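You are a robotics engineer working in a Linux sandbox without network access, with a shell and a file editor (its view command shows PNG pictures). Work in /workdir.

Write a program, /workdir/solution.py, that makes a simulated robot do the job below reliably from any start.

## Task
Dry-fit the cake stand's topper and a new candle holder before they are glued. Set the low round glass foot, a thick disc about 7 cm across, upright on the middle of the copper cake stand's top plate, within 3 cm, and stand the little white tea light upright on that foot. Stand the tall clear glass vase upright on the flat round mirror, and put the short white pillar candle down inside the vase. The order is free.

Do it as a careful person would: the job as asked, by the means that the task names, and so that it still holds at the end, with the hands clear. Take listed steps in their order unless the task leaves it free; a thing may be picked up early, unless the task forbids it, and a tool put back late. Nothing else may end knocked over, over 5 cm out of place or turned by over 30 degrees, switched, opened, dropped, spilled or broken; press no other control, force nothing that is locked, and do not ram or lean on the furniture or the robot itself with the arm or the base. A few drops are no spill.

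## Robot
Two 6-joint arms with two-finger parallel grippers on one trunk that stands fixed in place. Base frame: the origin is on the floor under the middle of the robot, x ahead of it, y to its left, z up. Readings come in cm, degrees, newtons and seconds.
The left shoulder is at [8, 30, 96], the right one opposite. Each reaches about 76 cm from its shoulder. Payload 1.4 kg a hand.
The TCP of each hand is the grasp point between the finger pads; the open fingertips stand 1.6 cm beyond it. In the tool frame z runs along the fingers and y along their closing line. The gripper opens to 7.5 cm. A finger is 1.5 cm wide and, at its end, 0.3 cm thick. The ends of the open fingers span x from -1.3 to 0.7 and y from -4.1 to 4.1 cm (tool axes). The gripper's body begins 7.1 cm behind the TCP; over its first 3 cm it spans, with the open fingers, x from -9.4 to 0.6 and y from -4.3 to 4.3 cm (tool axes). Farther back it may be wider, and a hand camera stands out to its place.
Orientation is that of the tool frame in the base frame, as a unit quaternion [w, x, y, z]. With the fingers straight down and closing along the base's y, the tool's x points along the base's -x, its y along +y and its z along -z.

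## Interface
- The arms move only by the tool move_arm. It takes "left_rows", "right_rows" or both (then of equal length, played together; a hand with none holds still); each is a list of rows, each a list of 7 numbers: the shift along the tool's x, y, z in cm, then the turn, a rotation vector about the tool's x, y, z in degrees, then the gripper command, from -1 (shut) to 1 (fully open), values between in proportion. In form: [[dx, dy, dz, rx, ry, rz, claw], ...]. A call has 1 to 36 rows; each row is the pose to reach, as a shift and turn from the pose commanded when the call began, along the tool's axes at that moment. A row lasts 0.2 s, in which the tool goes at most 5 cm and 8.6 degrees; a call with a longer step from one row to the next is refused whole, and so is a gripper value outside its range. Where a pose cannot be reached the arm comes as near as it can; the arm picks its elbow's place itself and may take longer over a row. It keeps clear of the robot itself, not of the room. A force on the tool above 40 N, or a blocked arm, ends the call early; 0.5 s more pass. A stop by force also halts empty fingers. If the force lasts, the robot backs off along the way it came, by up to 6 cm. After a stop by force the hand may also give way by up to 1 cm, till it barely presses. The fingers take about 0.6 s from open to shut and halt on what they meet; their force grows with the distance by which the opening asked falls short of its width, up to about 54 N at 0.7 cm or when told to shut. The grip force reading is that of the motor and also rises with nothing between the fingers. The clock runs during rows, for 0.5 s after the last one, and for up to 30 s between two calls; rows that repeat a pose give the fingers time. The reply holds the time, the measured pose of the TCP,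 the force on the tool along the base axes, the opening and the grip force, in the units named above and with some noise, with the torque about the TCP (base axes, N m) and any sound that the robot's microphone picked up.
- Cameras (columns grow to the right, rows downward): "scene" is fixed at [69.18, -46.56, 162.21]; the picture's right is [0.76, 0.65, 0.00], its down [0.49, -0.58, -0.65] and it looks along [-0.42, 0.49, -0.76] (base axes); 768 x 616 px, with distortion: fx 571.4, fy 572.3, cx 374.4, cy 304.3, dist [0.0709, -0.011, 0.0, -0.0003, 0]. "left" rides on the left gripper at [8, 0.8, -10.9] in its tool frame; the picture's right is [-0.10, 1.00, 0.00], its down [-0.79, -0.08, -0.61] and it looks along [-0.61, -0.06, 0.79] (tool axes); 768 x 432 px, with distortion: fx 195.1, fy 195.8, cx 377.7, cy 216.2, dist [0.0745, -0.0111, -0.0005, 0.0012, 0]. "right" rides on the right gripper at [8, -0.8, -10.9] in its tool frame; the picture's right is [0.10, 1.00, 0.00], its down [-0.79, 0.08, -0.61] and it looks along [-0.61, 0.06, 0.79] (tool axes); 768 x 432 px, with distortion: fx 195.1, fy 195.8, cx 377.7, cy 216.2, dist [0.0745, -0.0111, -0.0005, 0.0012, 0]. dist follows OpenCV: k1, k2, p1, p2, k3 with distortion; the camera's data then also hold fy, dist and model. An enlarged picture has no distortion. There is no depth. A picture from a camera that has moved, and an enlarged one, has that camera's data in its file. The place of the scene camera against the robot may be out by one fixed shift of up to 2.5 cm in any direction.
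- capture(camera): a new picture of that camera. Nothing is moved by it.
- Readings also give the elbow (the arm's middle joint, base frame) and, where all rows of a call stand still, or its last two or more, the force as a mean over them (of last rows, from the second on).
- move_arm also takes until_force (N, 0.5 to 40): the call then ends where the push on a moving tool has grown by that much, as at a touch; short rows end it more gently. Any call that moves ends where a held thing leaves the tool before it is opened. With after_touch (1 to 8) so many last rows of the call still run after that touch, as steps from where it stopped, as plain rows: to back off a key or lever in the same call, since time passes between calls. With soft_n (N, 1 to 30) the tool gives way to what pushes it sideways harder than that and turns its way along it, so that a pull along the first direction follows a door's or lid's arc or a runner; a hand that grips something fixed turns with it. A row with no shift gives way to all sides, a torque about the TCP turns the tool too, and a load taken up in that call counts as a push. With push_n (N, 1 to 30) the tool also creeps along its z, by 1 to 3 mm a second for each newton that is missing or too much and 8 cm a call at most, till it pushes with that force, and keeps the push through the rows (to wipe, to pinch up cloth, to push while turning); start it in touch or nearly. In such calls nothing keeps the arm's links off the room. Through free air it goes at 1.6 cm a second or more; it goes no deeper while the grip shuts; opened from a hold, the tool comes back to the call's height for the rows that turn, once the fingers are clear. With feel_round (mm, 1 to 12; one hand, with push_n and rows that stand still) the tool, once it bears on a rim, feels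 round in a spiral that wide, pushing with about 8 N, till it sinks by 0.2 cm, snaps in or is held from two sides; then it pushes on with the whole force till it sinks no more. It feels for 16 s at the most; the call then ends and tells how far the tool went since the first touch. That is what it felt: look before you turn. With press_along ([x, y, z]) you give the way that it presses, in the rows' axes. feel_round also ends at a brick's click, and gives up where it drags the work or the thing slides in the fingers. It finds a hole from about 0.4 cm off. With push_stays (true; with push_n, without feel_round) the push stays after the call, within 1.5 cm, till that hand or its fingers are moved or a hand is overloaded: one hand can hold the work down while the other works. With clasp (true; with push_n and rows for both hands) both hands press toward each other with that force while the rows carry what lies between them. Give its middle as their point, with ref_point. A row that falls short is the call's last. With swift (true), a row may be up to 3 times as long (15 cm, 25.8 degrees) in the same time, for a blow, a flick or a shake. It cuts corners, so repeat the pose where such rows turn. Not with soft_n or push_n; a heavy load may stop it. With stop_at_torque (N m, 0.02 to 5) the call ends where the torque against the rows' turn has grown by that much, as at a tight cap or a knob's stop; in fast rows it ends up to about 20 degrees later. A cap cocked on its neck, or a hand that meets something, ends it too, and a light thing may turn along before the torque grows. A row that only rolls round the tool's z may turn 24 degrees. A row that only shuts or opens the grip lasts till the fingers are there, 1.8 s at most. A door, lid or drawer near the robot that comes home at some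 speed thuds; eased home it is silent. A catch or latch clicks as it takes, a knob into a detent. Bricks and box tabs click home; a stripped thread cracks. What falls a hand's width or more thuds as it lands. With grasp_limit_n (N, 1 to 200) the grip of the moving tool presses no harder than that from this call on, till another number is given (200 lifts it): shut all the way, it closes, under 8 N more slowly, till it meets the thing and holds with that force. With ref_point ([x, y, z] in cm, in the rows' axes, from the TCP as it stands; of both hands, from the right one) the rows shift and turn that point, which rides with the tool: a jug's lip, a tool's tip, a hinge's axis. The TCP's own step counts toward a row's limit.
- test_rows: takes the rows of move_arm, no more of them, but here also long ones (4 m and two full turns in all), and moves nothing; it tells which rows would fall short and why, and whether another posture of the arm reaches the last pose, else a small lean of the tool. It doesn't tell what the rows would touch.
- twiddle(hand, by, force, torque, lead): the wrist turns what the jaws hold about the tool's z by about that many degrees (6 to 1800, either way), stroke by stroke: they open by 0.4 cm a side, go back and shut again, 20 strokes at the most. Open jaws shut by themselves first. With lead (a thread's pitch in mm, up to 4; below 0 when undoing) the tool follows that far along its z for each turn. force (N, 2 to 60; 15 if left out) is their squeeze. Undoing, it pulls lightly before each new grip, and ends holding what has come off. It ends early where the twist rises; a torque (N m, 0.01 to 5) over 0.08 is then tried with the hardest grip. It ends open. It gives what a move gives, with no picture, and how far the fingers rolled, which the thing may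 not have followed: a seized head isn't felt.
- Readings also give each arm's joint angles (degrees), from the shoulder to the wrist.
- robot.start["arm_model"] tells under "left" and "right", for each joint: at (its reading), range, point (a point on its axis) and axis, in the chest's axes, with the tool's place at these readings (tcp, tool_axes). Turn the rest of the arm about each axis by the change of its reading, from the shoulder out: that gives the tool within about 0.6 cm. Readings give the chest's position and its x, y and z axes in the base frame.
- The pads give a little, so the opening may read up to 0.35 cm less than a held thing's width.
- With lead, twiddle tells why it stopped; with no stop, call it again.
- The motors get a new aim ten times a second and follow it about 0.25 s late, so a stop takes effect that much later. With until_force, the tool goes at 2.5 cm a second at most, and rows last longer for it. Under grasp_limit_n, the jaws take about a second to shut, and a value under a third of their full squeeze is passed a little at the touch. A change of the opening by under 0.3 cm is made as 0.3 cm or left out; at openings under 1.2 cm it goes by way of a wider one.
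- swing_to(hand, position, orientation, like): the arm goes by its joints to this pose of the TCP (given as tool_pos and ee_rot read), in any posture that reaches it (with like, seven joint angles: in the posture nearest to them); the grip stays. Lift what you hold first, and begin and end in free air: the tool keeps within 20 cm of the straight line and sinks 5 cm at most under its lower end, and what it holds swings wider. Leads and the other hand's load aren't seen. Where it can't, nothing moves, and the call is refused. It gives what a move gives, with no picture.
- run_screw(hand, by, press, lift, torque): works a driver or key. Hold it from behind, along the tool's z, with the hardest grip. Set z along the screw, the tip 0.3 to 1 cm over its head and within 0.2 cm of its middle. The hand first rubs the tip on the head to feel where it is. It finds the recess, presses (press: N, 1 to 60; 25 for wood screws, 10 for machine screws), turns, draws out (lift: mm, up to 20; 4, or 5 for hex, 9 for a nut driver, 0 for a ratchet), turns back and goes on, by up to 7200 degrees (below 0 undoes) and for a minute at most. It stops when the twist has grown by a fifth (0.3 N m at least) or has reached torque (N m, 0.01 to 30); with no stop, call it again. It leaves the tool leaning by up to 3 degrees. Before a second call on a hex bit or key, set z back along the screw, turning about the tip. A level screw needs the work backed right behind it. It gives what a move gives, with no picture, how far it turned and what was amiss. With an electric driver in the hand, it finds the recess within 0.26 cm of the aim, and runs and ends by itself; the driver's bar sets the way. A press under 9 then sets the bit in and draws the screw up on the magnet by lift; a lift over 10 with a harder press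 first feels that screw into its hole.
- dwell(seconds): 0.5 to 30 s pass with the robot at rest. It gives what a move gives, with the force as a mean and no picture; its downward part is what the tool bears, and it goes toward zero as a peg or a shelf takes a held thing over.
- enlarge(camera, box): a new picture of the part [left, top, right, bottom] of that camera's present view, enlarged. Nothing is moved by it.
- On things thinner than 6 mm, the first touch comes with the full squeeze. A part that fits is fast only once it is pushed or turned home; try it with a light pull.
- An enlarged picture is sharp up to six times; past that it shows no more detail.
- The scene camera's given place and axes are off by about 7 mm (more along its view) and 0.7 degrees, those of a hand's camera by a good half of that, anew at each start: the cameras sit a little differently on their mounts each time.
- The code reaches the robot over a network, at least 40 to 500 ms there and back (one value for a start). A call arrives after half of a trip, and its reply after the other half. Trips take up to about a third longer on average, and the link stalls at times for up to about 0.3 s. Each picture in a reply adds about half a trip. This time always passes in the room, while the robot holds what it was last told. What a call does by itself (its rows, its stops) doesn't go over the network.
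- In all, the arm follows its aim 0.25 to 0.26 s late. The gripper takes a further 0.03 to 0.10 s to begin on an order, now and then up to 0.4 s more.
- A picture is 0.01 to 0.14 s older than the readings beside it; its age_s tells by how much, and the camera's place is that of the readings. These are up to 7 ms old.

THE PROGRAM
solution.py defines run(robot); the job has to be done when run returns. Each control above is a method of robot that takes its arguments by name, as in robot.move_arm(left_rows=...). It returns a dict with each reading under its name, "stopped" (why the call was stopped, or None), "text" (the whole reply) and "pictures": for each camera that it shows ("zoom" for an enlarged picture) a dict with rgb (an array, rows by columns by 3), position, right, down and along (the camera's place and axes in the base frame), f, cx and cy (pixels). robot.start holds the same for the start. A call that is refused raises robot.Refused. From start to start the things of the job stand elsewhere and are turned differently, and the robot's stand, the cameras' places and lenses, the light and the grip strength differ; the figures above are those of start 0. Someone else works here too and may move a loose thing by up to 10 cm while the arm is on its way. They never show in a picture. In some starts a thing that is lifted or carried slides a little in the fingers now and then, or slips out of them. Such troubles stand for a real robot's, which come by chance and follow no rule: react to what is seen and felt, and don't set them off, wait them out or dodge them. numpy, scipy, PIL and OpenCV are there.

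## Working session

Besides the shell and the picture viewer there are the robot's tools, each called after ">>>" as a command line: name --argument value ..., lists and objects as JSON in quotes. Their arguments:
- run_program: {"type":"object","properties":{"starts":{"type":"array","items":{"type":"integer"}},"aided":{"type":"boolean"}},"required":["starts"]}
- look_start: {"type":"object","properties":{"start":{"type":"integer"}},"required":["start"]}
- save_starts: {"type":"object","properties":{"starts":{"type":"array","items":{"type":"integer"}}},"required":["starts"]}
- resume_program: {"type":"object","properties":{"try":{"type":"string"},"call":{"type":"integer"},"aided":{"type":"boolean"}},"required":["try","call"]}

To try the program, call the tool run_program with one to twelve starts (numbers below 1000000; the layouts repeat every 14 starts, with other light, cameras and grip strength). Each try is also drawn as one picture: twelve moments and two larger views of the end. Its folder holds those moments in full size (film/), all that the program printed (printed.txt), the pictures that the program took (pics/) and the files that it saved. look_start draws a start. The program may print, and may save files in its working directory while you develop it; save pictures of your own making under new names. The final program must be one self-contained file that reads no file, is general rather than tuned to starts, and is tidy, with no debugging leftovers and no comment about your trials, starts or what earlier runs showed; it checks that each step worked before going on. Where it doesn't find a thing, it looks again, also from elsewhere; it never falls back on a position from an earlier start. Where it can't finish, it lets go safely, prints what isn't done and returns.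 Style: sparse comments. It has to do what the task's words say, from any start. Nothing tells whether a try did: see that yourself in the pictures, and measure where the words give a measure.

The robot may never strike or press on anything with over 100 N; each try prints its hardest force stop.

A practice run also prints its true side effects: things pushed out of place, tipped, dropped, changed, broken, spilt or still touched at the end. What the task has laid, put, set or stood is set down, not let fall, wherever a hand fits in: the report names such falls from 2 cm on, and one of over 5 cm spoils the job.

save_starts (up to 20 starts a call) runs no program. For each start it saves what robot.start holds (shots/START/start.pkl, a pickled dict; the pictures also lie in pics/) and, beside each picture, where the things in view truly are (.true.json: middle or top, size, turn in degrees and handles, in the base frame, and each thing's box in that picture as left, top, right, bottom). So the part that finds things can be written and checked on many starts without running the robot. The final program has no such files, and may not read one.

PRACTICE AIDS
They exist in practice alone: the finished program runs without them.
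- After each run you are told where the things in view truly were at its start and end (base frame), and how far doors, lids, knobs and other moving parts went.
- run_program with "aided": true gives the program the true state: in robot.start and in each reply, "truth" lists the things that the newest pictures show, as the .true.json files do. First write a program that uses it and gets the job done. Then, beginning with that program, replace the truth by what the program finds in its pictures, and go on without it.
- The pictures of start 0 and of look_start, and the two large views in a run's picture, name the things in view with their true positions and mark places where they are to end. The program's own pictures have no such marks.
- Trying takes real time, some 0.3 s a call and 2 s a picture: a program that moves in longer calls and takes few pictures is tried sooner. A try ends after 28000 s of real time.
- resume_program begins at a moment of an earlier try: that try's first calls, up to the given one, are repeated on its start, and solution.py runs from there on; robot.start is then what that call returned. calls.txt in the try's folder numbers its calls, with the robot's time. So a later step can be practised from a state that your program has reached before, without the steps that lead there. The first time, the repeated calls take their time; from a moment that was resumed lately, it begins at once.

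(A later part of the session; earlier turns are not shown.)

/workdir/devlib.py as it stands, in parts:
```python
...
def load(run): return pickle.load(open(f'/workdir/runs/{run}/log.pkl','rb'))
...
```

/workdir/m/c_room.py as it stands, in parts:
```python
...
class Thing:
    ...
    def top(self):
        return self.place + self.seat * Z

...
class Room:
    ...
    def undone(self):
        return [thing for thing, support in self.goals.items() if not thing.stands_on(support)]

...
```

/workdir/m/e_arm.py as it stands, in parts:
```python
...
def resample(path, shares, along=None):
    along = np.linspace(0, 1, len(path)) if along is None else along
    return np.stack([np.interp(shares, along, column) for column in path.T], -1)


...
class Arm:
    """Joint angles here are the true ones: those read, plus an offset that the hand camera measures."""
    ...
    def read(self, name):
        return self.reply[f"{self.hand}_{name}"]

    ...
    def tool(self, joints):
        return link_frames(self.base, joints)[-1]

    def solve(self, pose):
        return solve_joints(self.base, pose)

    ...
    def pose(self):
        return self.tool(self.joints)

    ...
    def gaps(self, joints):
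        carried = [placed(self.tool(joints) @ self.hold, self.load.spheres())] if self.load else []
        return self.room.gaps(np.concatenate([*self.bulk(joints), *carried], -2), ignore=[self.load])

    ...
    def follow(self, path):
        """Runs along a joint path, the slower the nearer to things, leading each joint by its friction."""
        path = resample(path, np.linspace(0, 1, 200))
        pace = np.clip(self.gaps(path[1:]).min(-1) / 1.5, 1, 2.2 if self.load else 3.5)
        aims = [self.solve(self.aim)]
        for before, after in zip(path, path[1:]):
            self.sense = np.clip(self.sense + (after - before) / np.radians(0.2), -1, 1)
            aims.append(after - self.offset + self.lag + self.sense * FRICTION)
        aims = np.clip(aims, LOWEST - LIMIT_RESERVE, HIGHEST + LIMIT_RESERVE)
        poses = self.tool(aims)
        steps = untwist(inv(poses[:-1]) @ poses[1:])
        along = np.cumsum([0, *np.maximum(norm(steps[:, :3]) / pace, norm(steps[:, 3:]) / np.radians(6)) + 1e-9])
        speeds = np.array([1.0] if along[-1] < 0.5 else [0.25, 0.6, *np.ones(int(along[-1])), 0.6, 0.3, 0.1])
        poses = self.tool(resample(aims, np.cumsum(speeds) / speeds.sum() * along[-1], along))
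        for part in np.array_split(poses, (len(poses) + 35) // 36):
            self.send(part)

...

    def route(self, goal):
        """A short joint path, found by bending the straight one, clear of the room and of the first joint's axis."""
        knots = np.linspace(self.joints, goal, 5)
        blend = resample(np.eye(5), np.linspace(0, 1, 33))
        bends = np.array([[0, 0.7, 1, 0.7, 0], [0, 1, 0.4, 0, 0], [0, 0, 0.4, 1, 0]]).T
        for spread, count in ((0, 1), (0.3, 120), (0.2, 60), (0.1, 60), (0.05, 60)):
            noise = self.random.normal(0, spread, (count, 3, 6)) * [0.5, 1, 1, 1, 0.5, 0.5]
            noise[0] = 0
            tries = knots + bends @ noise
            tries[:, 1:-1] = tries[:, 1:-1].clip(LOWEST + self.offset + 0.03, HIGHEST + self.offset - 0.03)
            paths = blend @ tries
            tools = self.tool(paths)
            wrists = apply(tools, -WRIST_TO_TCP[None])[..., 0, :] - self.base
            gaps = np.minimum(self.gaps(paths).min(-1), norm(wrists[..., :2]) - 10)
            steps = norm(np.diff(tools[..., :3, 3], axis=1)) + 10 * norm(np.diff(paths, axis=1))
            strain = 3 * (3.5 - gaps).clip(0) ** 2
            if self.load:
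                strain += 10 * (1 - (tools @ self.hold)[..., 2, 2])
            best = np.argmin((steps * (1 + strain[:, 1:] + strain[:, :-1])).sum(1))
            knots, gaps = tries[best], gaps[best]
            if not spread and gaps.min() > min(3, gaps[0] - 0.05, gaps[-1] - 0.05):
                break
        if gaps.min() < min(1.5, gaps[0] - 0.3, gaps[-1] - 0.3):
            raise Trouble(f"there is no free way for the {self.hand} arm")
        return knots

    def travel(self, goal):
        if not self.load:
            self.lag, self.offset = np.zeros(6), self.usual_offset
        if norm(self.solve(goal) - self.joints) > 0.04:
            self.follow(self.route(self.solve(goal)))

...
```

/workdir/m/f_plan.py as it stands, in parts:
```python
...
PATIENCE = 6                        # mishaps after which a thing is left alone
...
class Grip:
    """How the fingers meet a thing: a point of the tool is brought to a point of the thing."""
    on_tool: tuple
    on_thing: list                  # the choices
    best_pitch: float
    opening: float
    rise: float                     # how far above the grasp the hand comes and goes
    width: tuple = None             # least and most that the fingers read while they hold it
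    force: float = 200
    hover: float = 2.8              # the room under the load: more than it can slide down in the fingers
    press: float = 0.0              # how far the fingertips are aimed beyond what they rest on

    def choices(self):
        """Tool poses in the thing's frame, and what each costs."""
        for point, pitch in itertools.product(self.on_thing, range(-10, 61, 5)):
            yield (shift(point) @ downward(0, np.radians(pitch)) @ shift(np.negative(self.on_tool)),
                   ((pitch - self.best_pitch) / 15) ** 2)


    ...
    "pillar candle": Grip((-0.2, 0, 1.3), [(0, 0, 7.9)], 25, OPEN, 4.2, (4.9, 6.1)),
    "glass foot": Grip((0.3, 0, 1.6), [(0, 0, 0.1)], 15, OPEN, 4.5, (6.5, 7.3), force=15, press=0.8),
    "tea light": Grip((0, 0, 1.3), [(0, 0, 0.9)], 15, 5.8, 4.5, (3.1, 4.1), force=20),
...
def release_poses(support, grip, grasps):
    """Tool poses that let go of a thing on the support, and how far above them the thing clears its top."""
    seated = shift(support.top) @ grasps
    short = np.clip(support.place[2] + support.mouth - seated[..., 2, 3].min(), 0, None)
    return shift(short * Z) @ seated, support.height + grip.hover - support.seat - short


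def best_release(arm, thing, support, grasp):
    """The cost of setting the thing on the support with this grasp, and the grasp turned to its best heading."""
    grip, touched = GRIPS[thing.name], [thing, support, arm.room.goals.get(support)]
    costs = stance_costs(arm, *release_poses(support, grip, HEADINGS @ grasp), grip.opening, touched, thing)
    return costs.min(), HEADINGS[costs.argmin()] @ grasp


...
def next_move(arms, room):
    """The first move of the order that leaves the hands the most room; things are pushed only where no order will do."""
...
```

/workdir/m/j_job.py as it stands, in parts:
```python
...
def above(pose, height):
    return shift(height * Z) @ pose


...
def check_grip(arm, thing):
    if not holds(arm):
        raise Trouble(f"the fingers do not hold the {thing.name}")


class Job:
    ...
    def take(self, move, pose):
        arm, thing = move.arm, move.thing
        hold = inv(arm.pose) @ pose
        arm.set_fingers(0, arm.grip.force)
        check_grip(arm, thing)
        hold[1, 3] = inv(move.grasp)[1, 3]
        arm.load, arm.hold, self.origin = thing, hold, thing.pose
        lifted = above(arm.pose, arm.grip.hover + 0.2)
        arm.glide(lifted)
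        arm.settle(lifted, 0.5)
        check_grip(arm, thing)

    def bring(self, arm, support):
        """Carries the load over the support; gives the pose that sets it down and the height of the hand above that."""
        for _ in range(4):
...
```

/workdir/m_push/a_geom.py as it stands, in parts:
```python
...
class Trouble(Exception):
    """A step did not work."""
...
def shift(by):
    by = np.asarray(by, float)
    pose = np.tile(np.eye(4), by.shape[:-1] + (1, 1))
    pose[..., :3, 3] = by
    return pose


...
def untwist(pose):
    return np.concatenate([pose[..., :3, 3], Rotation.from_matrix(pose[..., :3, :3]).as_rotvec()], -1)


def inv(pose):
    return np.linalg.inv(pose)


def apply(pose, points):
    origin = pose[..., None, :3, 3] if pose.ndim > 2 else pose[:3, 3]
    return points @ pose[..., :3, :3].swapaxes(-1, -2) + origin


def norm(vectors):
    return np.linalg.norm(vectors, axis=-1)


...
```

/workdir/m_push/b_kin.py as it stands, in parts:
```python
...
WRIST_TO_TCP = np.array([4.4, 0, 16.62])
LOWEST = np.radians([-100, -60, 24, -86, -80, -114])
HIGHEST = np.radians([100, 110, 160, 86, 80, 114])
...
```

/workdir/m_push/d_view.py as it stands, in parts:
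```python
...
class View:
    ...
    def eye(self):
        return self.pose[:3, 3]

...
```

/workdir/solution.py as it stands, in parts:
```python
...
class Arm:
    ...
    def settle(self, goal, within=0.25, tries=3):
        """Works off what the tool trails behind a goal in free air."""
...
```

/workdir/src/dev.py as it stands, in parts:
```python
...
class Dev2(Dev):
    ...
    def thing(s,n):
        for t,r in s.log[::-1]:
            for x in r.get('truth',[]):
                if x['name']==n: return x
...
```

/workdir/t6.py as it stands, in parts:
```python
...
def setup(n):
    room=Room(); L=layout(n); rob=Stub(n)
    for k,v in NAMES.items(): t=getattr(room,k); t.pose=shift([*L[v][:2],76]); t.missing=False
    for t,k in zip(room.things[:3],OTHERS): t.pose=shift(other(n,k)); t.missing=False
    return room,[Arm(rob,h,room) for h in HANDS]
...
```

```bash
cd /workdir; cat t6.py | head -30; cat > t24.py <<'E'
from t6 import *
import time
class Fake(Arm): pass
def fake_send(s,aims,**o): s.rows.append(aims); s.aim=aims[-1]
Arm.send=fake_send
Arm.read_pose=lambda s: s.aim
tot=[]
for n in range(14):
  for seed in range(2):
    room,arms=setup(n)
    while room.undone():
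        m=next_move(arms,room); th=m.thing; su=room.goals[th]
        if th.name in ('glass foot',) or (len(sys.argv)>1 and th.name=='tea light'):
            arm=m.arm; arm.random=np.random.default_rng(seed); arm.rows=[]; arm.grip=m.grip; arm.opening=0
            arm.aim=above(th.pose@m.grasp,m.grip.hover+.2); arm.load=th; arm.hold=inv(m.grasp)
            c,grasp=best_release(arm,th,su,m.grasp); over=above(*release_poses(su,m.grip,grasp)); P0=arm.aim
            t=time.time(); arm.travel(over); t=time.time()-t
            T=np.concatenate([P0[None],*arm.rows]); F=T@arm.hold; p=F[:,:3,3]; r=norm((p-room.stand.place)[:,:2])
            h=np.where(r<7,p[:,2]-room.stand.top[2],p[:,2]-76); step=norm(np.diff(p,axis=0)); ex=(h[1:]>6)
            g=arm.gaps(arm.solve(T)).min(-1)
            print(n,th.name[-5:],arm.hand[0],'r0 %.0f'%r[0],'turn %.0f'%np.degrees(norm(untwist(inv(P0)@over)[3:])),'rows',len(T)-1,'exposed',ex.sum(),'len %.0f %.0f'%(step.sum(),step[ex].sum()),'top %.1f'%(p[:,2].max()-room.stand.top[2]),'gap %.1f %.1f %.1f'%(g[0],g.min(),g[-1]),'tilt %.0f'%np.degrees(np.arccos(F[:,2,2].min())),'t %.1f'%t)
            tot.append([len(T)-1,ex.sum(),step[ex].sum(),p[:,2].max()-room.stand.top[2]]); arm.load=None
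        th.pose=shift(su.top)
print(np.mean(tot,0))
E
python3 t24.py
```

```text
from devlib import *
from j_job import *
import time
def setup(n):
    room=Room(); L=layout(n); rob=Stub(n)
    for k,v in NAMES.items(): t=getattr(room,k); t.pose=shift([*L[v][:2],76]); t.missing=False
    for t,k in zip(room.things[:3],OTHERS): t.pose=shift(other(n,k)); t.missing=False
    return room,[Arm(rob,h,room) for h in HANDS]
def free(room,t,p): return all(norm(p-o.place)>t.radius+o.bulk[0][0]+0.3 for o in room.things if o is not t)
if __name__=='__main__':
  for n in map(int,sys.argv[2:]):
    room,arms=setup(n); t=getattr(room,sys.argv[1]); p0=t.place.copy()
    if t is room.foot: room.vase.pose=shift(room.mirror.top); room.candle.pose=shift(room.vase.top)
    if t is room.light: room.foot.pose=shift(room.stand.top)
    if t is room.candle: room.vase.pose=shift(room.mirror.top)
    print(n,p0,'stand',room.stand.place-p0,'short',room.things[0].place-p0)
    for dx in np.arange(10,-11,-2.5):
        s=''
        for dy in np.arange(10,-11,-2.5):
            p=p0+[dx,dy,0]
            if np.hypot(dx,dy)>10.1: s+='    '
            elif not free(room,t,p): s+='   #'
            else:
                t.pose=shift(p); m=best_move(arms,t); s+='   X' if m.cost==np.inf else '%3.0f%s'%(m.cost,m.arm.hand[0])
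        print(s)Traceback (most recent call last):
  File "/workdir/t24.py", line 10, in <module>
    room,arms=setup(n)
              ~~~~~^^^
  File "/workdir/t6.py", line 8, in setup
    return room,[Arm(rob,h,room) for h in HANDS]
                 ~~~^^^^^^^^^^^^
  File "/workdir/m/e_arm.py", line 26, in __init__
    self.aim = self.read_pose()
               ~~~~~~~~~~~~~~^^
  File "/workdir/t24.py", line 6, in <lambda>
    Arm.read_pose=lambda s: s.aim
                            ^^^^^
AttributeError: 'Arm' object has no attribute 'aim'
```

```bash
cd /workdir; sed -i 's/^Arm.read_pose=lambda s: s.aim/_rp=Arm.read_pose\nArm.read_pose=lambda s: s.aim if hasattr(s,"aim") else _rp(s)/' t24.py; python3 t24.py
```

```text
0  foot l r0 19 turn 60 rows 34 exposed 25 len 61 50 top 5.7 gap 1.9 1.9 2.9 tilt 17 t 0.3
0  foot l r0 19 turn 60 rows 28 exposed 19 len 46 35 top 6.0 gap 1.9 1.9 2.9 tilt 10 t 0.3
1  foot l r0 18 turn 60 rows 29 exposed 20 len 45 35 top 7.3 gap 1.4 1.4 2.9 tilt 14 t 0.3
1  foot l r0 18 turn 60 rows 28 exposed 19 len 49 39 top 5.8 gap 1.4 1.4 2.9 tilt 15 t 0.3
2  foot l r0 21 turn 40 rows 33 exposed 22 len 62 45 top 7.9 gap 3.0 2.4 2.4 tilt 10 t 0.3
2  foot l r0 21 turn 40 rows 27 exposed 21 len 46 41 top 8.0 gap 3.0 2.9 2.9 tilt 8 t 0.3
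3  foot l r0 16 turn 50 rows 27 exposed 18 len 45 37 top 9.8 gap 0.3 0.3 2.6 tilt 25 t 0.3
3  foot l r0 16 turn 50 rows 33 exposed 23 len 57 47 top 6.0 gap 0.3 0.3 2.9 tilt 19 t 0.3
4  foot l r0 17 turn 40 rows 38 exposed 29 len 66 57 top 8.6 gap 0.3 0.3 2.7 tilt 12 t 0.3
4  foot l r0 17 turn 40 rows 35 exposed 25 len 53 42 top 5.7 gap 0.3 0.3 2.9 tilt 17 t 0.3
5  foot l r0 18 turn 50 rows 35 exposed 27 len 62 54 top 12.1 gap 0.5 0.5 2.3 tilt 29 t 0.3
5  foot l r0 18 turn 50 rows 36 exposed 26 len 65 54 top 6.9 gap 0.5 0.5 3.0 tilt 16 t 0.3
6  foot l r0 16 turn 150 rows 56 exposed 36 len 53 44 top 13.7 gap 1.4 1.4 2.9 tilt 31 t 0.3
6  foot l r0 16 turn 150 rows 50 exposed 39 len 68 58 top 6.2 gap 1.4 1.4 2.9 tilt 27 t 0.3
7  foot l r0 20 turn 30 rows 27 exposed 19 len 45 37 top 6.5 gap 2.0 2.0 3.0 tilt 12 t 0.3
7  foot l r0 20 turn 30 rows 30 exposed 22 len 55 46 top 7.8 gap 2.0 2.0 3.0 tilt 14 t 0.3
8  foot l r0 19 turn 50 rows 36 exposed 26 len 64 54 top 6.8 gap 0.8 0.8 2.7 tilt 27 t 0.3
8  foot l r0 19 turn 50 rows 31 exposed 21 len 52 41 top 6.1 gap 0.8 0.8 2.9 tilt 23 t 0.3
9  foot l r0 19 turn 60 rows 34 exposed 25 len 60 49 top 6.0 gap 1.8 1.8 2.9 tilt 16 t 0.3
9  foot l r0 19 turn 60 rows 33 exposed 25 len 59 51 top 9.8 gap 1.8 1.8 2.9 tilt 11 t 0.3
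10  foot l r0 27 turn 20 rows 35 exposed 26 len 62 53 top 8.1 gap 1.2 1.2 2.9 tilt 16 t 0.3
10  foot l r0 27 turn 20 rows 33 exposed 23 len 59 48 top 8.5 gap 1.2 1.2 2.9 tilt 15 t 0.3
11  foot l r0 19 turn 60 rows 29 exposed 22 len 47 40 top 11.0 gap 2.3 2.3 2.8 tilt 29 t 0.3
11  foot l r0 19 turn 60 rows 32 exposed 23 len 58 47 top 9.5 gap 2.3 2.3 2.9 tilt 15 t 0.3
12  foot l r0 17 turn 70 rows 33 exposed 22 len 52 41 top 7.2 gap 0.7 0.7 2.9 tilt 28 t 0.3
12  foot l r0 17 turn 70 rows 32 exposed 22 len 52 41 top 11.0 gap 0.7 0.7 2.9 tilt 22 t 0.3
13  foot l r0 18 turn 50 rows 35 exposed 27 len 60 53 top 15.8 gap 0.8 0.8 3.0 tilt 27 t 0.3
13  foot l r0 18 turn 50 rows 29 exposed 21 len 47 40 top 7.3 gap 0.8 0.8 3.0 tilt 22 t 0.3
[33.5  24.04 45.68  8.25]
```

```bash
cd /workdir; cp -r m m_v2; python3 - <<'E'
import re
s=open('m/e_arm.py').read()
old=s[s.index('    def route(self, goal):'):s.index('    def travel(self, goal):')]
new='''    def weigh(self, paths):
        """The cost of joint paths, and how far they stay from the room and from the first joint's axis."""
        tools = self.tool(paths)
        wrists = apply(tools, -WRIST_TO_TCP[None])[..., 0, :] - self.base
        gaps = np.minimum(self.gaps(paths).min(-1), norm(wrists[..., :2]) - 10)
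        steps = norm(np.diff(tools[..., :3, 3], axis=1)) + 10 * norm(np.diff(paths, axis=1))
        strain = 3 * (3.5 - gaps).clip(0) ** 2
        if self.load:
            strain += 10 * (1 - (tools @ self.hold)[..., 2, 2])
        return (steps * (1 + strain[:, 1:] + strain[:, :-1])).sum(1), gaps

    def route(self, goal):
        """A short and free joint path, found by bending the straight one at random."""
        knots = mean = np.linspace(self.joints, goal, 5)
        blend = resample(np.eye(5), np.linspace(0, 1, 33))
        bends = np.array([[0, 0.7, 1, 0.7, 0], [0, 1, 0.4, 0, 0], [0, 0, 0.4, 1, 0]]).T
        for spread in (0, *np.geomspace(0.3, 0.02, 16 if self.load else 5)):
            noise = self.random.normal(0, spread, (90 if spread else 0, 3, 6)) * [0.5, 1, 1, 1, 0.5, 0.5]
            tries = np.concatenate([[knots, mean], knots + bends @ noise])
            tries[:, 1:-1] = tries[:, 1:-1].clip(LOWEST + self.offset + 0.03, HIGHEST + self.offset - 0.03)
            costs, gaps = self.weigh(blend @ tries)
            best = costs.argsort()[:8]
            knots, mean, gaps = tries[best[0]], tries[best].mean(0), gaps[best[0]]
            if not spread and gaps.min() > min(3, gaps[0] - 0.05, gaps[-1] - 0.05):
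                break
        if gaps.min() < min(1.5, gaps[0] - 0.3, gaps[-1] - 0.3):
            raise Trouble(f"there is no free way for the {self.hand} arm")
        return knots

'''
open('m/e_arm.py','w').write(s.replace(old,new))
E
python3 t24.py
```

```text
0  foot l r0 19 turn 60 rows 24 exposed 16 len 42 33 top 6.6 gap 1.9 1.9 2.9 tilt 8 t 1.3
0  foot l r0 19 turn 60 rows 25 exposed 18 len 42 36 top 7.7 gap 1.9 1.9 2.9 tilt 9 t 1.4
1  foot l r0 18 turn 60 rows 24 exposed 15 len 41 31 top 5.7 gap 1.4 1.4 2.9 tilt 13 t 1.4
1  foot l r0 18 turn 60 rows 26 exposed 18 len 44 36 top 6.8 gap 1.4 1.4 2.9 tilt 12 t 1.4
2  foot l r0 21 turn 40 rows 23 exposed 16 len 41 33 top 6.6 gap 3.0 2.9 2.9 tilt 6 t 1.4
2  foot l r0 21 turn 40 rows 23 exposed 17 len 41 35 top 7.2 gap 3.0 2.9 2.9 tilt 4 t 1.3
3  foot l r0 16 turn 50 rows 26 exposed 17 len 43 34 top 7.3 gap 0.3 0.3 2.9 tilt 15 t 1.3
3  foot l r0 16 turn 50 rows 27 exposed 17 len 44 34 top 6.5 gap 0.3 0.3 2.9 tilt 13 t 1.2
4  foot l r0 17 turn 40 rows 35 exposed 25 len 60 49 top 6.7 gap 0.3 0.3 2.7 tilt 8 t 1.3
4  foot l r0 17 turn 40 rows 28 exposed 19 len 42 33 top 7.3 gap 0.3 0.3 2.9 tilt 11 t 1.3
5  foot l r0 18 turn 50 rows 34 exposed 25 len 50 44 top 7.8 gap 0.5 0.5 3.0 tilt 22 t 1.3
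5  foot l r0 18 turn 50 rows 35 exposed 26 len 63 54 top 9.4 gap 0.5 0.5 3.0 tilt 14 t 1.3
6  foot l r0 16 turn 150 rows 52 exposed 38 len 57 43 top 6.7 gap 1.4 1.4 2.9 tilt 18 t 1.4
6  foot l r0 16 turn 150 rows 46 exposed 30 len 60 41 top 6.9 gap 1.4 1.4 2.9 tilt 17 t 1.3
7  foot l r0 20 turn 30 rows 27 exposed 19 len 47 40 top 7.6 gap 2.0 2.0 3.0 tilt 12 t 1.3
7  foot l r0 20 turn 30 rows 26 exposed 17 len 46 34 top 7.4 gap 2.0 2.0 2.9 tilt 9 t 1.3
8  foot l r0 19 turn 50 rows 28 exposed 20 len 45 38 top 7.0 gap 0.8 0.8 2.9 tilt 18 t 1.3
8  foot l r0 19 turn 50 rows 28 exposed 20 len 46 40 top 6.8 gap 0.8 0.8 2.9 tilt 19 t 1.3
9  foot l r0 19 turn 60 rows 26 exposed 18 len 44 36 top 7.3 gap 1.8 1.8 2.9 tilt 11 t 1.3
9  foot l r0 19 turn 60 rows 26 exposed 18 len 43 35 top 6.8 gap 1.8 1.8 2.9 tilt 8 t 1.3
10  foot l r0 27 turn 20 rows 28 exposed 18 len 47 36 top 5.8 gap 1.2 1.2 2.9 tilt 7 t 1.3
10  foot l r0 27 turn 20 rows 32 exposed 22 len 55 44 top 6.6 gap 1.2 1.2 2.9 tilt 10 t 1.3
11  foot l r0 19 turn 60 rows 23 exposed 15 len 40 31 top 6.7 gap 2.3 2.3 2.9 tilt 10 t 1.4
11  foot l r0 19 turn 60 rows 23 exposed 14 len 40 29 top 6.0 gap 2.3 2.3 2.9 tilt 14 t 1.3
12  foot l r0 17 turn 70 rows 31 exposed 20 len 50 38 top 6.9 gap 0.7 0.7 2.7 tilt 7 t 1.3
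12  foot l r0 17 turn 70 rows 29 exposed 19 len 43 32 top 5.6 gap 0.7 0.7 2.9 tilt 14 t 1.3
13  foot l r0 18 turn 50 rows 28 exposed 20 len 45 38 top 8.6 gap 0.8 0.8 3.0 tilt 17 t 1.3
13  foot l r0 18 turn 50 rows 25 exposed 16 len 41 32 top 6.3 gap 0.8 0.8 3.0 tilt 12 t 1.3
[28.86 19.75 37.15  6.95]
```

```bash
cd /workdir; python3 - <<'E'
s=open('m/e_arm.py').read()
s=s.replace("pace = np.clip(self.gaps(path[1:]).min(-1) / 1.5, 1, 2.2 if self.load else 3.5)","pace = np.clip(self.gaps(path[1:]).min(-1) / 1.1, 1, 3.5)")
s=s.replace("norm(steps[:, 3:]) / np.radians(6))","norm(steps[:, 3:]) / np.radians(7))")
open('m/e_arm.py','w').write(s)
E
python3 t24.py | tail -12
cat > t25.py <<'E'
from devlib import *
from j_job import *
# width change between grasp and end of lift
for f in sorted(glob.glob('runs/0[234]*/log.pkl')):
    try: log,_=pickle.load(open(f,'rb'))
    except Exception: continue
    cur=None; out=[]
    for i,(n,k,r) in enumerate(log):
        if n!='move_arm': continue
        h='left' if 'left_rows' in k else 'right'; rows=np.array(k[h+'_rows']); g=rows[-1,6]; w=r[h+'_grip_width']
        if 'grasp_limit_n' in k and g==-1 and w>.15 and not cur: cur=dict(h=h,w=w,d=[])
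        elif cur and h==cur['h']:
            if g>-1 or r['stopped'] or len(rows)>13: out.append('%.2f:%s'%(cur['w'],'%+.2f'%cur['d'][-1] if cur['d'] else '')); cur=None
            else: cur['d'].append(w-cur['w'])
    print(f[5:-8],*out)
E
python3 t25.py
```

```text
8  foot l r0 19 turn 50 rows 21 exposed 14 len 46 40 top 6.7 gap 0.8 0.8 2.9 tilt 19 t 1.5
9  foot l r0 19 turn 60 rows 21 exposed 14 len 44 35 top 7.1 gap 1.8 1.8 2.9 tilt 10 t 1.5
9  foot l r0 19 turn 60 rows 20 exposed 14 len 43 36 top 6.8 gap 1.8 1.8 2.9 tilt 8 t 1.5
10  foot l r0 27 turn 20 rows 20 exposed 12 len 47 35 top 5.8 gap 1.2 1.2 2.9 tilt 7 t 1.2
10  foot l r0 27 turn 20 rows 23 exposed 15 len 55 43 top 6.6 gap 1.2 1.2 2.9 tilt 10 t 1.4
11  foot l r0 19 turn 60 rows 18 exposed 12 len 39 34 top 6.7 gap 2.3 2.3 2.9 tilt 10 t 1.4
11  foot l r0 19 turn 60 rows 17 exposed 10 len 40 30 top 5.9 gap 2.3 2.3 2.9 tilt 13 t 1.4
12  foot l r0 17 turn 70 rows 24 exposed 15 len 50 38 top 6.7 gap 0.7 0.7 2.7 tilt 7 t 1.4
12  foot l r0 17 turn 70 rows 23 exposed 14 len 43 32 top 5.6 gap 0.7 0.7 2.9 tilt 14 t 1.4
13  foot l r0 18 turn 50 rows 22 exposed 14 len 44 36 top 8.3 gap 0.8 0.8 3.0 tilt 16 t 1.3
13  foot l r0 18 turn 50 rows 20 exposed 12 len 41 33 top 6.4 gap 0.8 0.8 3.0 tilt 13 t 1.3
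[22.   14.14 36.81  6.87]
022_start11 7.03:+0.00 3.61:+0.00 0.51:+0.00 5.38:+0.00 5.38:+0.00
022_start2 7.07:+0.00 3.65:-0.01 0.55:-0.07
023_start0 7.10:+0.00 3.60:+0.00 0.58:+0.00 5.35:+0.00 5.42:+0.00
023_start1 7.10:+0.00 3.61:+0.00 0.52:+0.00 5.38:+0.00
023_start3 7.10:+0.00 3.62:+0.00 0.55:+0.00 5.41:+0.00
023_start4 0.56:-0.01 5.41:+0.00 7.06:+0.00 3.60:+0.00
024_start10 7.04:+0.00 3.60:+0.00 0.59:+0.00 5.39:+0.00
024_start12 7.10:+0.00 3.63:+0.00 0.52:+0.00 5.40:+0.00
024_start13 7.07:+0.00 3.64:+0.00 0.56:+0.00 5.42:+0.00
024_start5 7.04:-0.02 3.60:+0.00 0.56:+0.00 5.40:+0.00
024_start6 7.04:+0.03 7.01:+0.00 3.62:+0.00 0.59:+0.00 5.36:+0.00
024_start7 0.58:+0.00 7.04:+0.00 3.60:+0.00 5.39:+0.00 5.36:-0.01
024_start8 0.71:-0.01 5.40:+0.00
024_start9
025_start8
025_start9 0.58:+0.00 5.40:+0.00 7.09:+0.00 3.60:+0.00
027_start7 4.12: 0.96: 4.22:+0.00 0.58:+0.00 7.04:+0.00 3.62:+0.00 3.61:+0.00 5.38:+0.00 5.39:-0.01
027_start8 0.70:-0.01 5.40:+0.00
028_start11 7.03:+0.00 3.60:+0.00 0.54:+0.00 5.35:+0.00
028_start3 7.01:+0.00 0.56:+0.00 3.62:+0.00 5.41:+0.00
028_start7 0.58:-0.09 7.01:+0.00 0.58:+0.00 0.50:+0.00 3.62:+0.00 5.38:+0.00
028_start8 0.67:+0.00 5.41:+0.00 6.93:+0.00 3.61:+0.00
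029_start3 7.03:+0.00 3.64:+0.00 0.55:+0.00 5.41:+0.00 5.42:+0.00
029_start7 0.58:-0.02 7.03:+0.00 5.38:+0.00
038_start103 7.07:-0.09 3.62:+0.00 0.58:-0.04 5.44:-0.06
038_start7 0.58:-0.16 0.62:-0.01 5.38:+0.00 7.06:-0.20 3.61:+0.00
041_start2 0.56:-0.06 7.08:+0.00 5.39:+0.00
041_start4
041_start7 0.56:+0.00 0.53:+0.00 5.39:+0.00
```

```bash
cd /workdir; python3 - <<'E'
s=open('m/f_plan.py').read()
s=s.replace("""    force: float = 200
""","""    secure: float = 0.0             # below this reading it has slid to the very tips
    force: float = 200
""")
s=s.replace("(6.5, 7.3), force=15, press=0.8)","(6.5, 7.3), secure=6.98, force=15, press=0.8)")
open('m/f_plan.py','w').write(s)
s=open('m/j_job.py').read()
s=s.replace("""        arm.settle(lifted, 0.5)
        check_grip(arm, thing)
""","""        arm.settle(lifted, 0.5)
        check_grip(arm, thing)
        if arm.read("grip_width") < arm.grip.secure and thing.mishaps < PATIENCE / 2:
            raise Trouble(f"the {thing.name} sits too loosely to be carried")
""")
open('m/j_job.py','w').write(s)
E
python3 build.py dev/rec.py dev/trace.py; python3 -c "import ast;ast.parse(open('solution.py').read())"; cat dev/rec.py; df -h /workdir | tail -1
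```

```text
import pickle, time, traceback
np.set_printoptions(linewidth=200, suppress=True, precision=2)
class Recorder:
    def __init__(s, robot):
        s.robot = robot; s.start = robot.start; s.Refused = robot.Refused; s.log = [('start', {}, robot.start)]; s.notes = []
    def __getattr__(s, name):
        def call(**kw):
            r = getattr(s.robot, name)(**kw); s.log.append((name, kw, {a:b for a,b in r.items() if a!='pictures'})); return r
        return call
    def note(s, tag, **kw): s.notes.append((len(s.log) - 1, tag, kw))
    def truth(s, n):
        for _, _, r in s.log[::-1]:
            for x in r.get('truth', []):
                if x['name'] == n: return np.array(x.get('centre', x.get('top')))
    def save(s): pickle.dump((s.log, s.notes), open('log.pkl', 'wb'))
/dev/vda        252G   13G   69G  16% /
```

>>> run_program --starts '[112,113,114,116,117,118]'

```text
start 112: the program ran to its end; ended at 816 s after 621 calls; force stops 0; side effects: none; picture: runs/047_start112/film.png
truly, at the start (base frame, cm): glass foot middle [56.1, 13.5, 77.2], turned -151.0 degrees; cake stand's top plate top [38.3, 20.3, 97.6], turned -45.0 degrees; tea light middle [35.0, 1.8, 77.8], turned -157.0 degrees; glass foot's top top [56.1, 13.5, 78.5], turned -151.0 degrees; glass vase middle [50.8, -29.3, 85.0], turned 124.0 degrees; round mirror top [42.4, -7.1, 76.3], turned -45.0 degrees; short pillar candle middle [60.3, -2.8, 80.7], turned 132.0 degrees; glue gun switch middle [50.2, 37.4, 79.0], slid to 0.6 (shut 0.0, open 0.6); loaded glue stick middle [46.7, 35.7, 77.6], slid to 0.0 (shut 0.0, open 9.6); glue gun middle [55.2, 39.2, 77.3], turned -9.0 degrees; glue gun trigger middle [53.2, 38.8, 77.3], turned to -0.0 degrees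 (shut 0.0, open 17.0); cake stand middle [38.4, 20.1, 87.5], turned -45.0 degrees; short candle holder middle [64.5, 27.9, 85.8], turned -25.0 degrees; wire stand middle [59.3, 35.8, 77.4], turned to -0.0 degrees (shut 0.0, open 75.0); tall candle holder middle [65.1, 36.9, 87.8], turned -5.0 degrees; ribbon spool middle [70.6, 21.2, 78.9], turned -45.0 degrees
truly, at the end (base frame, cm): glass foot middle [38.1, 20.4, 98.9], turned 139.0 degrees; cake stand's top plate top [38.3, 20.3, 97.6], turned -45.0 degrees; tea light middle [38.0, 20.4, 101.9], turned -167.0 degrees; glass foot's top top [38.1, 20.4, 100.1], turned 139.0 degrees; glass vase middle [42.6, -7.2, 85.3], turned 147.0 degrees; round mirror top [42.4, -7.1, 76.3], turned -45.0 degrees; short pillar candle middle [42.7, -7.1, 81.9], turned 111.0 degrees; cake stand middle [38.4, 20.1, 87.5], turned -45.0 degrees; loaded glue stick middle [46.7, 35.7, 77.6], slid to 0.0 (shut 0.0, open 9.6); glue gun switch middle [50.2, 37.4, 79.0], slid to 0.6 (shut 0.0, open 0.6); glue gun middle [55.2, 39.2, 77.3], turned -9.0 degrees; glue gun trigger middle [53.2, 38.8, 77.3], turned to -0.0 degrees (shut 0.0, open 17.0)
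truly, parts that move: glue gun switch slides from 0 (shut) to 6 (open) mm: 6 at the start, 6 to 6 on the way, 6 at the end; loaded glue stick slides from 0 (shut) to 96 (open) mm: 0 at the start, 0 to 0 on the way, 0 at the end; glue gun trigger turns from 0 (shut) to 17 (open) degrees: -0 at the start, -0 to -0 on the way, -0 at the end; wire stand turns from 0 (shut) to 75 (open) degrees: -0 at the start, -0 to -0 on the way, -0 at the end
the fingers did not get to the glass foot
the fingers did not get to the glass foot

start 113: the program ran to its end; ended at 291 s after 245 calls; force stops 0; side effects: none; picture: runs/047_start113/film.png
truly, at the start (base frame, cm): glass foot middle [55.1, 13.5, 77.2], turned -59.0 degrees; cake stand's top plate top [38.3, 20.3, 97.6], turned -45.0 degrees; tea light middle [36.2, 2.5, 77.8], turned 53.0 degrees; glass foot's top top [55.1, 13.5, 78.5], turned -59.0 degrees; glass vase middle [52.4, -14.6, 85.0], turned 148.0 degrees; round mirror top [42.4, -7.1, 76.3], turned -45.0 degrees; short pillar candle middle [63.4, -6.9, 80.7], turned -137.0 degrees; glue gun switch middle [50.2, 37.4, 79.0], slid to 0.6 (shut 0.0, open 0.6); loaded glue stick middle [46.7, 35.7, 77.6], slid to 0.0 (shut 0.0, open 9.6); glue gun middle [55.2, 39.2, 77.3], turned -9.0 degrees; glue gun trigger middle [53.2, 38.8, 77.3], turned to -0.0 degrees (shut 0.0, open 17.0); cake stand middle [38.4, 20.1, 87.5], turned -45.0 degrees; short candle holder middle [64.5, 27.9, 85.8], turned -25.0 degrees; wire stand middle [59.3, 35.8, 77.4], turned to -0.0 degrees (shut 0.0, open 75.0); tall candle holder middle [65.1, 36.9, 87.8], turned -5.0 degrees; ribbon spool middle [70.6, 21.2, 78.9], turned -45.0 degrees
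truly, at the end (base frame, cm): glass foot middle [38.5, 20.6, 98.9], turned -109.0 degrees; cake stand's top plate top [38.3, 20.3, 97.6], turned -45.0 degrees; tea light middle [38.4, 20.5, 101.9], turned 43.0 degrees; glass foot's top top [38.5, 20.6, 100.1], turned -109.0 degrees; glass vase middle [42.7, -6.9, 85.3], turned 165.0 degrees; round mirror top [42.4, -7.1, 76.3], turned -45.0 degrees; short pillar candle middle [42.8, -6.9, 81.9], turned -143.0 degrees; cake stand middle [38.4, 20.1, 87.5], turned -45.0 degrees; loaded glue stick middle [46.7, 35.7, 77.6], slid to 0.0 (shut 0.0, open 9.6); glue gun switch middle [50.2, 37.4, 79.0], slid to 0.6 (shut 0.0, open 0.6); glue gun middle [55.2, 39.2, 77.3], turned -9.0 degrees; glue gun trigger middle [53.2, 38.8, 77.3], turned to -0.0 degrees (shut 0.0, open 17.0)
truly, parts that move: glue gun switch slides from 0 (shut) to 6 (open) mm: 6 at the start, 6 to 6 on the way, 6 at the end; loaded glue stick slides from 0 (shut) to 96 (open) mm: 0 at the start, 0 to 0 on the way, 0 at the end; glue gun trigger turns from 0 (shut) to 17 (open) degrees: -0 at the start, -0 to -0 on the way, -0 at the end; wire stand turns from 0 (shut) to 75 (open) degrees: -0 at the start, -0 to -0 on the way, -0 at the end

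start 114: the program ran to its end; ended at 332 s after 298 calls; force stops 0; side effects: glass foot was let fall 3 cm into its place; picture: runs/047_start114/film.png
truly, at the start (base frame, cm): glass foot middle [54.5, 6.9, 77.2], turned -6.0 degrees; cake stand's top plate top [38.4, 20.3, 97.6], turned -46.0 degrees; tea light middle [29.1, -3.8, 77.8], turned 120.0 degrees; glass foot's top top [54.5, 6.9, 78.5], turned -6.0 degrees; glass vase middle [47.2, -23.5, 85.0], turned 8.0 degrees; round mirror top [42.4, -7.1, 76.3], turned -45.0 degrees; short pillar candle middle [64.3, -7.7, 80.7], turned -53.0 degrees; cake stand middle [38.4, 20.1, 87.5], turned -46.0 degrees; loaded glue stick middle [46.7, 35.7, 77.6], slid to 0.0 (shut 0.0, open 9.6); glue gun middle [55.2, 39.2, 77.3], turned -9.0 degrees; glue gun trigger middle [53.2, 38.8, 77.3], turned to -0.0 degrees (shut 0.0, open 17.0); wire stand middle [59.3, 35.8, 77.4], turned to -0.0 degrees (shut 0.0, open 75.0); short candle holder middle [64.5, 27.9, 85.8], turned -25.0 degrees; bead trim middle [41.9, 7.0, 77.2]; tall candle holder middle [65.1, 36.9, 87.8], turned -5.0 degrees; round mirror middle [42.4, -7.1, 76.1], turned -45.0 degrees
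truly, at the end (base frame, cm): glass foot middle [39.0, 20.3, 98.9], turned -37.0 degrees; cake stand's top plate top [38.4, 20.3, 97.6], turned -46.0 degrees; tea light middle [38.7, 20.0, 101.9], turned 149.0 degrees; glass foot's top top [39.0, 20.3, 100.1], turned -37.0 degrees; glass vase middle [41.7, -7.8, 85.3], turned 41.0 degrees; round mirror top [42.4, -7.1, 76.3], turned -45.0 degrees; short pillar candle middle [41.6, -8.2, 81.9], turned -56.0 degrees; cake stand middle [38.4, 20.1, 87.5], turned -46.0 degrees; loaded glue stick middle [46.7, 35.7, 77.6], slid to 0.0 (shut 0.0, open 9.6); glue gun switch middle [50.2, 37.4, 79.0], slid to 0.6 (shut 0.0, open 0.6)
truly, parts that move: loaded glue stick slides from 0 (shut) to 96 (open) mm: 0 at the start, 0 to 0 on the way, 0 at the end; glue gun trigger turns from 0 (shut) to 17 (open) degrees: -0 at the start, -0 to -0 on the way, -0 at the end; wire stand turns from 0 (shut) to 75 (open) degrees: -0 at the start, -0 to -0 on the way, -0 at the end; glue gun switch slides from 0 (shut) to 6 (open) mm: 6 at the start, 6 to 6 on the way, 6 at the end
the left arm was stopped

start 116: the program ran to its end; ended at 265 s after 224 calls; force stops 0; side effects: none; picture: runs/047_start116/film.png
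truly, at the start (base frame, cm): glass foot middle [46.5, 4.7, 77.2], turned -144.0 degrees; cake stand's top plate top [34.8, 16.8, 97.6], turned -45.0 degrees; tea light middle [33.3, -2.1, 77.8], turned 149.0 degrees; glass foot's top top [46.5, 4.7, 78.5], turned -144.0 degrees; glass vase middle [49.8, -29.3, 85.0], turned -37.0 degrees; round mirror top [38.9, -10.6, 76.3], turned -45.0 degrees; short pillar candle middle [53.2, -3.5, 80.7], turned -127.0 degrees; loaded glue stick middle [43.2, 32.2, 77.6], slid to 0.0 (shut 0.0, open 9.6); glue gun switch middle [46.7, 33.8, 79.0], slid to 0.6 (shut 0.0, open 0.6); cake stand middle [34.9, 16.6, 87.5], turned -45.0 degrees; glue gun middle [51.6, 35.7, 77.3], turned -9.0 degrees; glue gun trigger middle [49.7, 35.2, 77.3], turned to -0.0 degrees (shut 0.0, open 17.0); wire stand middle [55.8, 32.2, 77.4], turned to -0.0 degrees (shut 0.0, open 75.0); tall candle holder middle [61.5, 33.4, 87.8], turned -5.0 degrees; short candle holder middle [60.9, 24.4, 85.8], turned -25.0 degrees; round mirror middle [38.9, -10.6, 76.1], turned -45.0 degrees
truly, at the end (base frame, cm): glass foot middle [34.8, 17.4, 98.9], turned 155.0 degrees; cake stand's top plate top [34.8, 16.8, 97.6], turned -45.0 degrees; tea light middle [34.3, 17.4, 101.9], turned 139.0 degrees; glass foot's top top [34.8, 17.4, 100.1], turned 155.0 degrees; glass vase middle [38.4, -10.5, 85.3], turned -12.0 degrees; round mirror top [38.9, -10.6, 76.3], turned -45.0 degrees; short pillar candle middle [38.4, -10.4, 81.9], turned -169.0 degrees; cake stand middle [34.9, 16.6, 87.5], turned -45.0 degrees; loaded glue stick middle [43.2, 32.2, 77.6], slid to 0.0 (shut 0.0, open 9.6); glue gun switch middle [46.7, 33.8, 79.0], slid to 0.6 (shut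 0.0, open 0.6); glue gun middle [51.6, 35.7, 77.3], turned -9.0 degrees; glue gun trigger middle [49.7, 35.2, 77.3], turned to -0.0 degrees (shut 0.0, open 17.0)
truly, parts that move: loaded glue stick slides from 0 (shut) to 96 (open) mm: 0 at the start, 0 to 0 on the way, 0 at the end; glue gun switch slides from 0 (shut) to 6 (open) mm: 6 at the start, 6 to 6 on the way, 6 at the end; glue gun trigger turns from 0 (shut) to 17 (open) degrees: -0 at the start, -0 to -0 on the way, -0 at the end; wire stand turns from 0 (shut) to 75 (open) degrees: -0 at the start, -0 to -0 on the way, -0 at the end

start 117: the program ran to its end; ended at 928 s after 743 calls; force stops 0; side effects: vase foot was dropped, not set down; glass foot was let fall 13 cm into its place; picture: runs/047_start117/film.png
truly, at the start (base frame, cm): glass foot middle [58.6, 10.4, 77.2], turned 44.0 degrees; cake stand's top plate top [41.9, 16.8, 97.6], turned -45.0 degrees; tea light middle [34.9, -7.8, 77.8], turned -156.0 degrees; glass foot's top top [58.6, 10.4, 78.5], turned 44.0 degrees; glass vase middle [59.4, -23.5, 85.0], turned 35.0 degrees; round mirror top [46.0, -10.6, 76.3], turned -45.0 degrees; short pillar candle middle [61.8, 0.3, 80.7], turned 42.0 degrees; cake stand middle [41.9, 16.6, 87.5], turned -45.0 degrees; loaded glue stick middle [50.2, 32.2, 77.6], slid to 0.0 (shut 0.0, open 9.6); round mirror middle [46.0, -10.6, 76.1], turned -45.0 degrees; glue gun middle [58.7, 35.7, 77.3], turned -9.0 degrees; glue gun trigger middle [56.8, 35.2, 77.3], turned to -0.0 degrees (shut 0.0, open 17.0); bead trim middle [45.4, 3.5, 77.2]; wire stand middle [62.9, 32.2, 77.4], turned to -0.0 degrees (shut 0.0, open 75.0); short candle holder middle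 [68.0, 24.4, 85.8], turned -25.0 degrees; tall candle holder middle [68.6, 33.4, 87.8], turned -5.0 degrees
truly, at the end (base frame, cm): glass foot middle [67.0, 6.0, 77.2], turned 37.0 degrees; cake stand's top plate top [41.9, 16.8, 97.6], turned -45.0 degrees; tea light middle [34.9, -7.8, 77.8], turned -156.0 degrees; glass foot's top top [67.0, 6.0, 78.5], turned 37.0 degrees; glass vase middle [45.9, -10.7, 85.3], turned 100.0 degrees; round mirror top [46.0, -10.6, 76.3], turned -45.0 degrees; short pillar candle middle [46.2, -10.9, 81.9], turned 44.0 degrees; cake stand middle [41.9, 16.6, 87.5], turned -45.0 degrees; loaded glue stick middle [50.2, 32.2, 77.6], slid to 0.0 (shut 0.0, open 9.6)
truly, parts that move: loaded glue stick slides from 0 (shut) to 96 (open) mm: 0 at the start, 0 to 0 on the way, 0 at the end; glue gun trigger turns from 0 (shut) to 17 (open) degrees: -0 at the start, -0 to -0 on the way, -0 at the end; wire stand turns from 0 (shut) to 75 (open) degrees: -0 at the start, -0 to -0 on the way, -0 at the end; glue gun switch slides from 0 (shut) to 6 (open) mm: 6 at the start, 6 to 6 on the way, 6 at the end
the left arm was stopped
the glass foot is not seen where it was pushed
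the glass foot is not seen where it was pushed
the glass foot is not seen where it was pushed
the glass foot is not seen where it was pushed
the glass foot is not seen where it was pushed
no hand has room to get at the pillar candle
not done: the glass foot is not seen on the cake stand
not done: the tea light is not seen on the glass foot

start 118: the program ran to its end; ended at 562 s after 502 calls; force stops 0; side effects: none; picture: runs/047_start118/film.png
truly, at the start (base frame, cm): glass foot middle [50.3, 9.1, 77.2], turned -112.0 degrees; cake stand's top plate top [38.4, 20.4, 97.6], turned -46.0 degrees; tea light middle [31.8, -3.5, 77.8], turned -45.0 degrees; glass foot's top top [50.3, 9.1, 78.5], turned -112.0 degrees; glass vase middle [50.9, -27.0, 85.0], turned 173.0 degrees; round mirror top [42.4, -7.1, 76.3], turned -45.0 degrees; short pillar candle middle [63.7, 12.4, 80.7], turned -153.0 degrees; cake stand middle [38.5, 20.2, 87.5], turned -46.0 degrees; loaded glue stick middle [46.7, 35.7, 77.6], slid to 0.0 (shut 0.0, open 9.6); glue gun middle [55.2, 39.2, 77.3], turned -9.0 degrees; glue gun trigger middle [53.2, 38.8, 77.3], turned to -0.0 degrees (shut 0.0, open 17.0); wire stand middle [59.3, 35.8, 77.4], turned to -0.0 degrees (shut 0.0, open 75.0); short candle holder middle [64.5, 27.9, 85.8], turned -25.0 degrees; bead trim middle [41.9, 7.0, 77.2]; tall candle holder middle [65.1, 36.9, 87.8], turned -5.0 degrees; round mirror middle [42.4, -7.1, 76.1], turned -45.0 degrees
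truly, at the end (base frame, cm): glass foot middle [38.6, 20.7, 98.9], turned -138.0 degrees; cake stand's top plate top [38.4, 20.4, 97.6], turned -46.0 degrees; tea light middle [38.4, 20.5, 101.9], turned -12.0 degrees; glass foot's top top [38.6, 20.7, 100.1], turned -138.0 degrees; glass vase middle [42.9, -6.9, 85.3], turned -163.0 degrees; round mirror top [42.5, -7.1, 76.3], turned -45.0 degrees; short pillar candle middle [43.3, -6.9, 81.9], turned 106.0 degrees; cake stand middle [38.5, 20.2, 87.5], turned -46.0 degrees; loaded glue stick middle [46.7, 35.7, 77.6], slid to 0.0 (shut 0.0, open 9.6); glue gun middle [55.2, 39.2, 77.3], turned -9.0 degrees; glue gun trigger middle [53.2, 38.8, 77.3], turned to -0.0 degrees (shut 0.0, open 17.0)
truly, parts that move: loaded glue stick slides from 0 (shut) to 96 (open) mm: 0 at the start, 0 to 0 on the way, 0 at the end; glue gun trigger turns from 0 (shut) to 17 (open) degrees: -0 at the start, -0 to -0 on the way, -0 at the end; wire stand turns from 0 (shut) to 75 (open) degrees: -0 at the start, -0 to -0 on the way, -0 at the end; glue gun switch slides from 0 (shut) to 6 (open) mm: 6 at the start, 6 to 6 on the way, 6 at the end
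the left arm was stopped
the left arm was stopped
the left arm was stopped
```

```bash
cd /workdir; for r in 112 114 117 118; do echo "== $r"; grep -E "TROUBLE|MOVE" runs/047_start$r/trace.txt | cut -c1-200; done; python3 t21.py '047*' 6.4 7.4
```

```text
== 112
[80] MOVE glass foot left cost 3.1 pitch 20 head 30 
[98] MOVE glass foot right cost 20.8 pitch 23 head 20 SLIDE [ 2.68 -2.25  0.  ] lean 48
[121] MOVE glass foot right cost 21.9 pitch 23 head 20 SLIDE [ 2.68 -2.25  0.  ] lean 48
[143] MOVE glass foot right cost 18.8 pitch 23 head 20 SLIDE [ 2.68 -2.25  0.  ] lean 48
[166] MOVE glass foot right cost 16.5 pitch 23 head 20 SLIDE [ 2.68 -2.25  0.  ] lean 48
[183] TROUBLE the fingers did not get to the glass foot | None 247.9
[244] MOVE glass foot right cost 23.7 pitch 23 head 20 SLIDE [ 1.75 -3.03  0.  ] lean 48
[268] MOVE glass foot right cost 18.4 pitch 23 head 20 SLIDE [ 1.75 -3.03  0.  ] lean 48
[292] MOVE glass foot right cost 18.8 pitch 23 head 20 SLIDE [ 1.75 -3.03  0.  ] lean 48
[307] TROUBLE the fingers did not get to the glass foot | None 423.3
[368] MOVE glass foot right cost 20.3 pitch 23 head 20 SLIDE [ 1.75 -3.03  0.  ] lean 48
[393] MOVE glass foot right cost 18.8 pitch 23 head 20 SLIDE [ 1.75 -3.03  0.  ] lean 48
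[415] MOVE glass foot right cost 18.8 pitch 23 head 20 SLIDE [ 1.75 -3.03  0.  ] lean 48
[438] MOVE glass foot left cost 16.9 pitch 30 head 50 SLIDE [ 2.68 -2.25  0.  ] lean 30
[459] MOVE glass foot left cost 5.0 pitch 25 head 40 
[503] MOVE tea light left cost 0.4 pitch 20 head -10 
[541] MOVE vase right cost 0.0 pitch 20 head 10 
[584] MOVE pillar candle right cost 1.2 pitch 40 head 50 
[612] MOVE none None
== 114
[80] MOVE glass foot left cost 1.0 pitch 20 head 10 
[113] TROUBLE the left arm was stopped | stopped in row 5 (left hand): the held thing left the tool; the commanded pose is now the measured one 130.9
[175] MOVE tea light left cost 0.1 pitch 20 head -50 
[213] MOVE vase right cost 0.0 pitch 20 head -0 
[254] MOVE pillar candle right cost 1.0 pitch 40 head 30 
[289] MOVE none None
== 117
[80] MOVE glass foot left cost 10.1 pitch 25 head 30 
[100] TROUBLE the left arm was stopped | stopped in row 12 (left hand): the held thing left the tool; the commanded pose is now the measured one 130.6
[161] MOVE vase right cost 0.1 pitch 25 head -0 
[203] MOVE pillar candle left cost 2.0 pitch 45 head -0 
[237] MOVE glass foot right cost 26.3 pitch 11 head 90 SLIDE [-4.6  -3.86  0.  ] lean 42
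[255] TROUBLE the glass foot is not seen where it was pushed | None None
[318] MOVE glass foot right cost 26.6 pitch 11 head 100 SLIDE [-4.6  -3.86  0.  ] lean 42
[337] TROUBLE the glass foot is not seen where it was pushed | None None
[399] MOVE glass foot right cost 26.5 pitch 11 head 130 SLIDE [-5.64  2.05  0.  ] lean 42
[417] TROUBLE the glass foot is not seen where it was pushed | None None
[480] MOVE glass foot right cost 27.3 pitch 11 head 100 SLIDE [-5.64 -2.05  0.  ] lean 42
[498] TROUBLE the glass foot is not seen where it was pushed | None None
[561] MOVE glass foot right cost 28.4 pitch 11 head 130 SLIDE [-5.64  2.05  0.  ] lean 42
[583] TROUBLE the glass foot is not seen where it was pushed | None None
[646] MOVE vase right cost 0.0 pitch 20 head 20 
[680] MOVE none pillar candle
[680] TROUBLE no hand has room to get at the pillar candle | None None
[741] MOVE none None
== 118
[80] MOVE glass foot left cost 10.0 pitch -5 head -100 
[94] MOVE glass foot left cost 11.1 pitch -10 head -110 
[112] TROUBLE the left arm was stopped | stopped in row 9 (left hand): the held thing left the tool; the commanded pose is now the measured one 124.7
[174] MOVE glass foot left cost 10.1 pitch -10 head -100 
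[194] TROUBLE the left arm was stopped | stopped in row 8 (left hand): the held thing left the tool; the commanded pose is now the measured one 218.7
[253] MOVE glass foot left cost 0.5 pitch 20 head -10 
[273] TROUBLE the left arm was stopped | stopped in row 7 (left hand): the held thing left the tool; the commanded pose is now the measured one 309.1
[334] MOVE glass foot left cost 1.2 pitch 20 head -10 
[375] MOVE tea light left cost 0.0 pitch 15 head -50 
[415] MOVE vase right cost 0.0 pitch 20 head 10 
[458] MOVE pillar candle left cost 3.6 pitch 35 head 50 
[493] MOVE none None
047_start112 F15 7.10 [3:18r t5 +0.00]
047_start113 F15 7.10 [3:21r t12 +0.00]
047_start114 F15 7.13 [3:17r t4 -0.14] [16:5r t4 -1.42 OUT]
047_start116 F15 7.10 [3:20r t15 -0.17]
047_start117 F15 7.08 [3:21r t16 -3.00 OUT]
047_start118 F15 7.09 [1:9r t2 -1.65 OUT]
047_start118 F15 7.06 [2:20r t9 -1.73 OUT]
047_start118 F15 7.06 [3:16r t6 -2.63 OUT]
047_start118 F15 6.98 [3:17r t6 -0.10]
```

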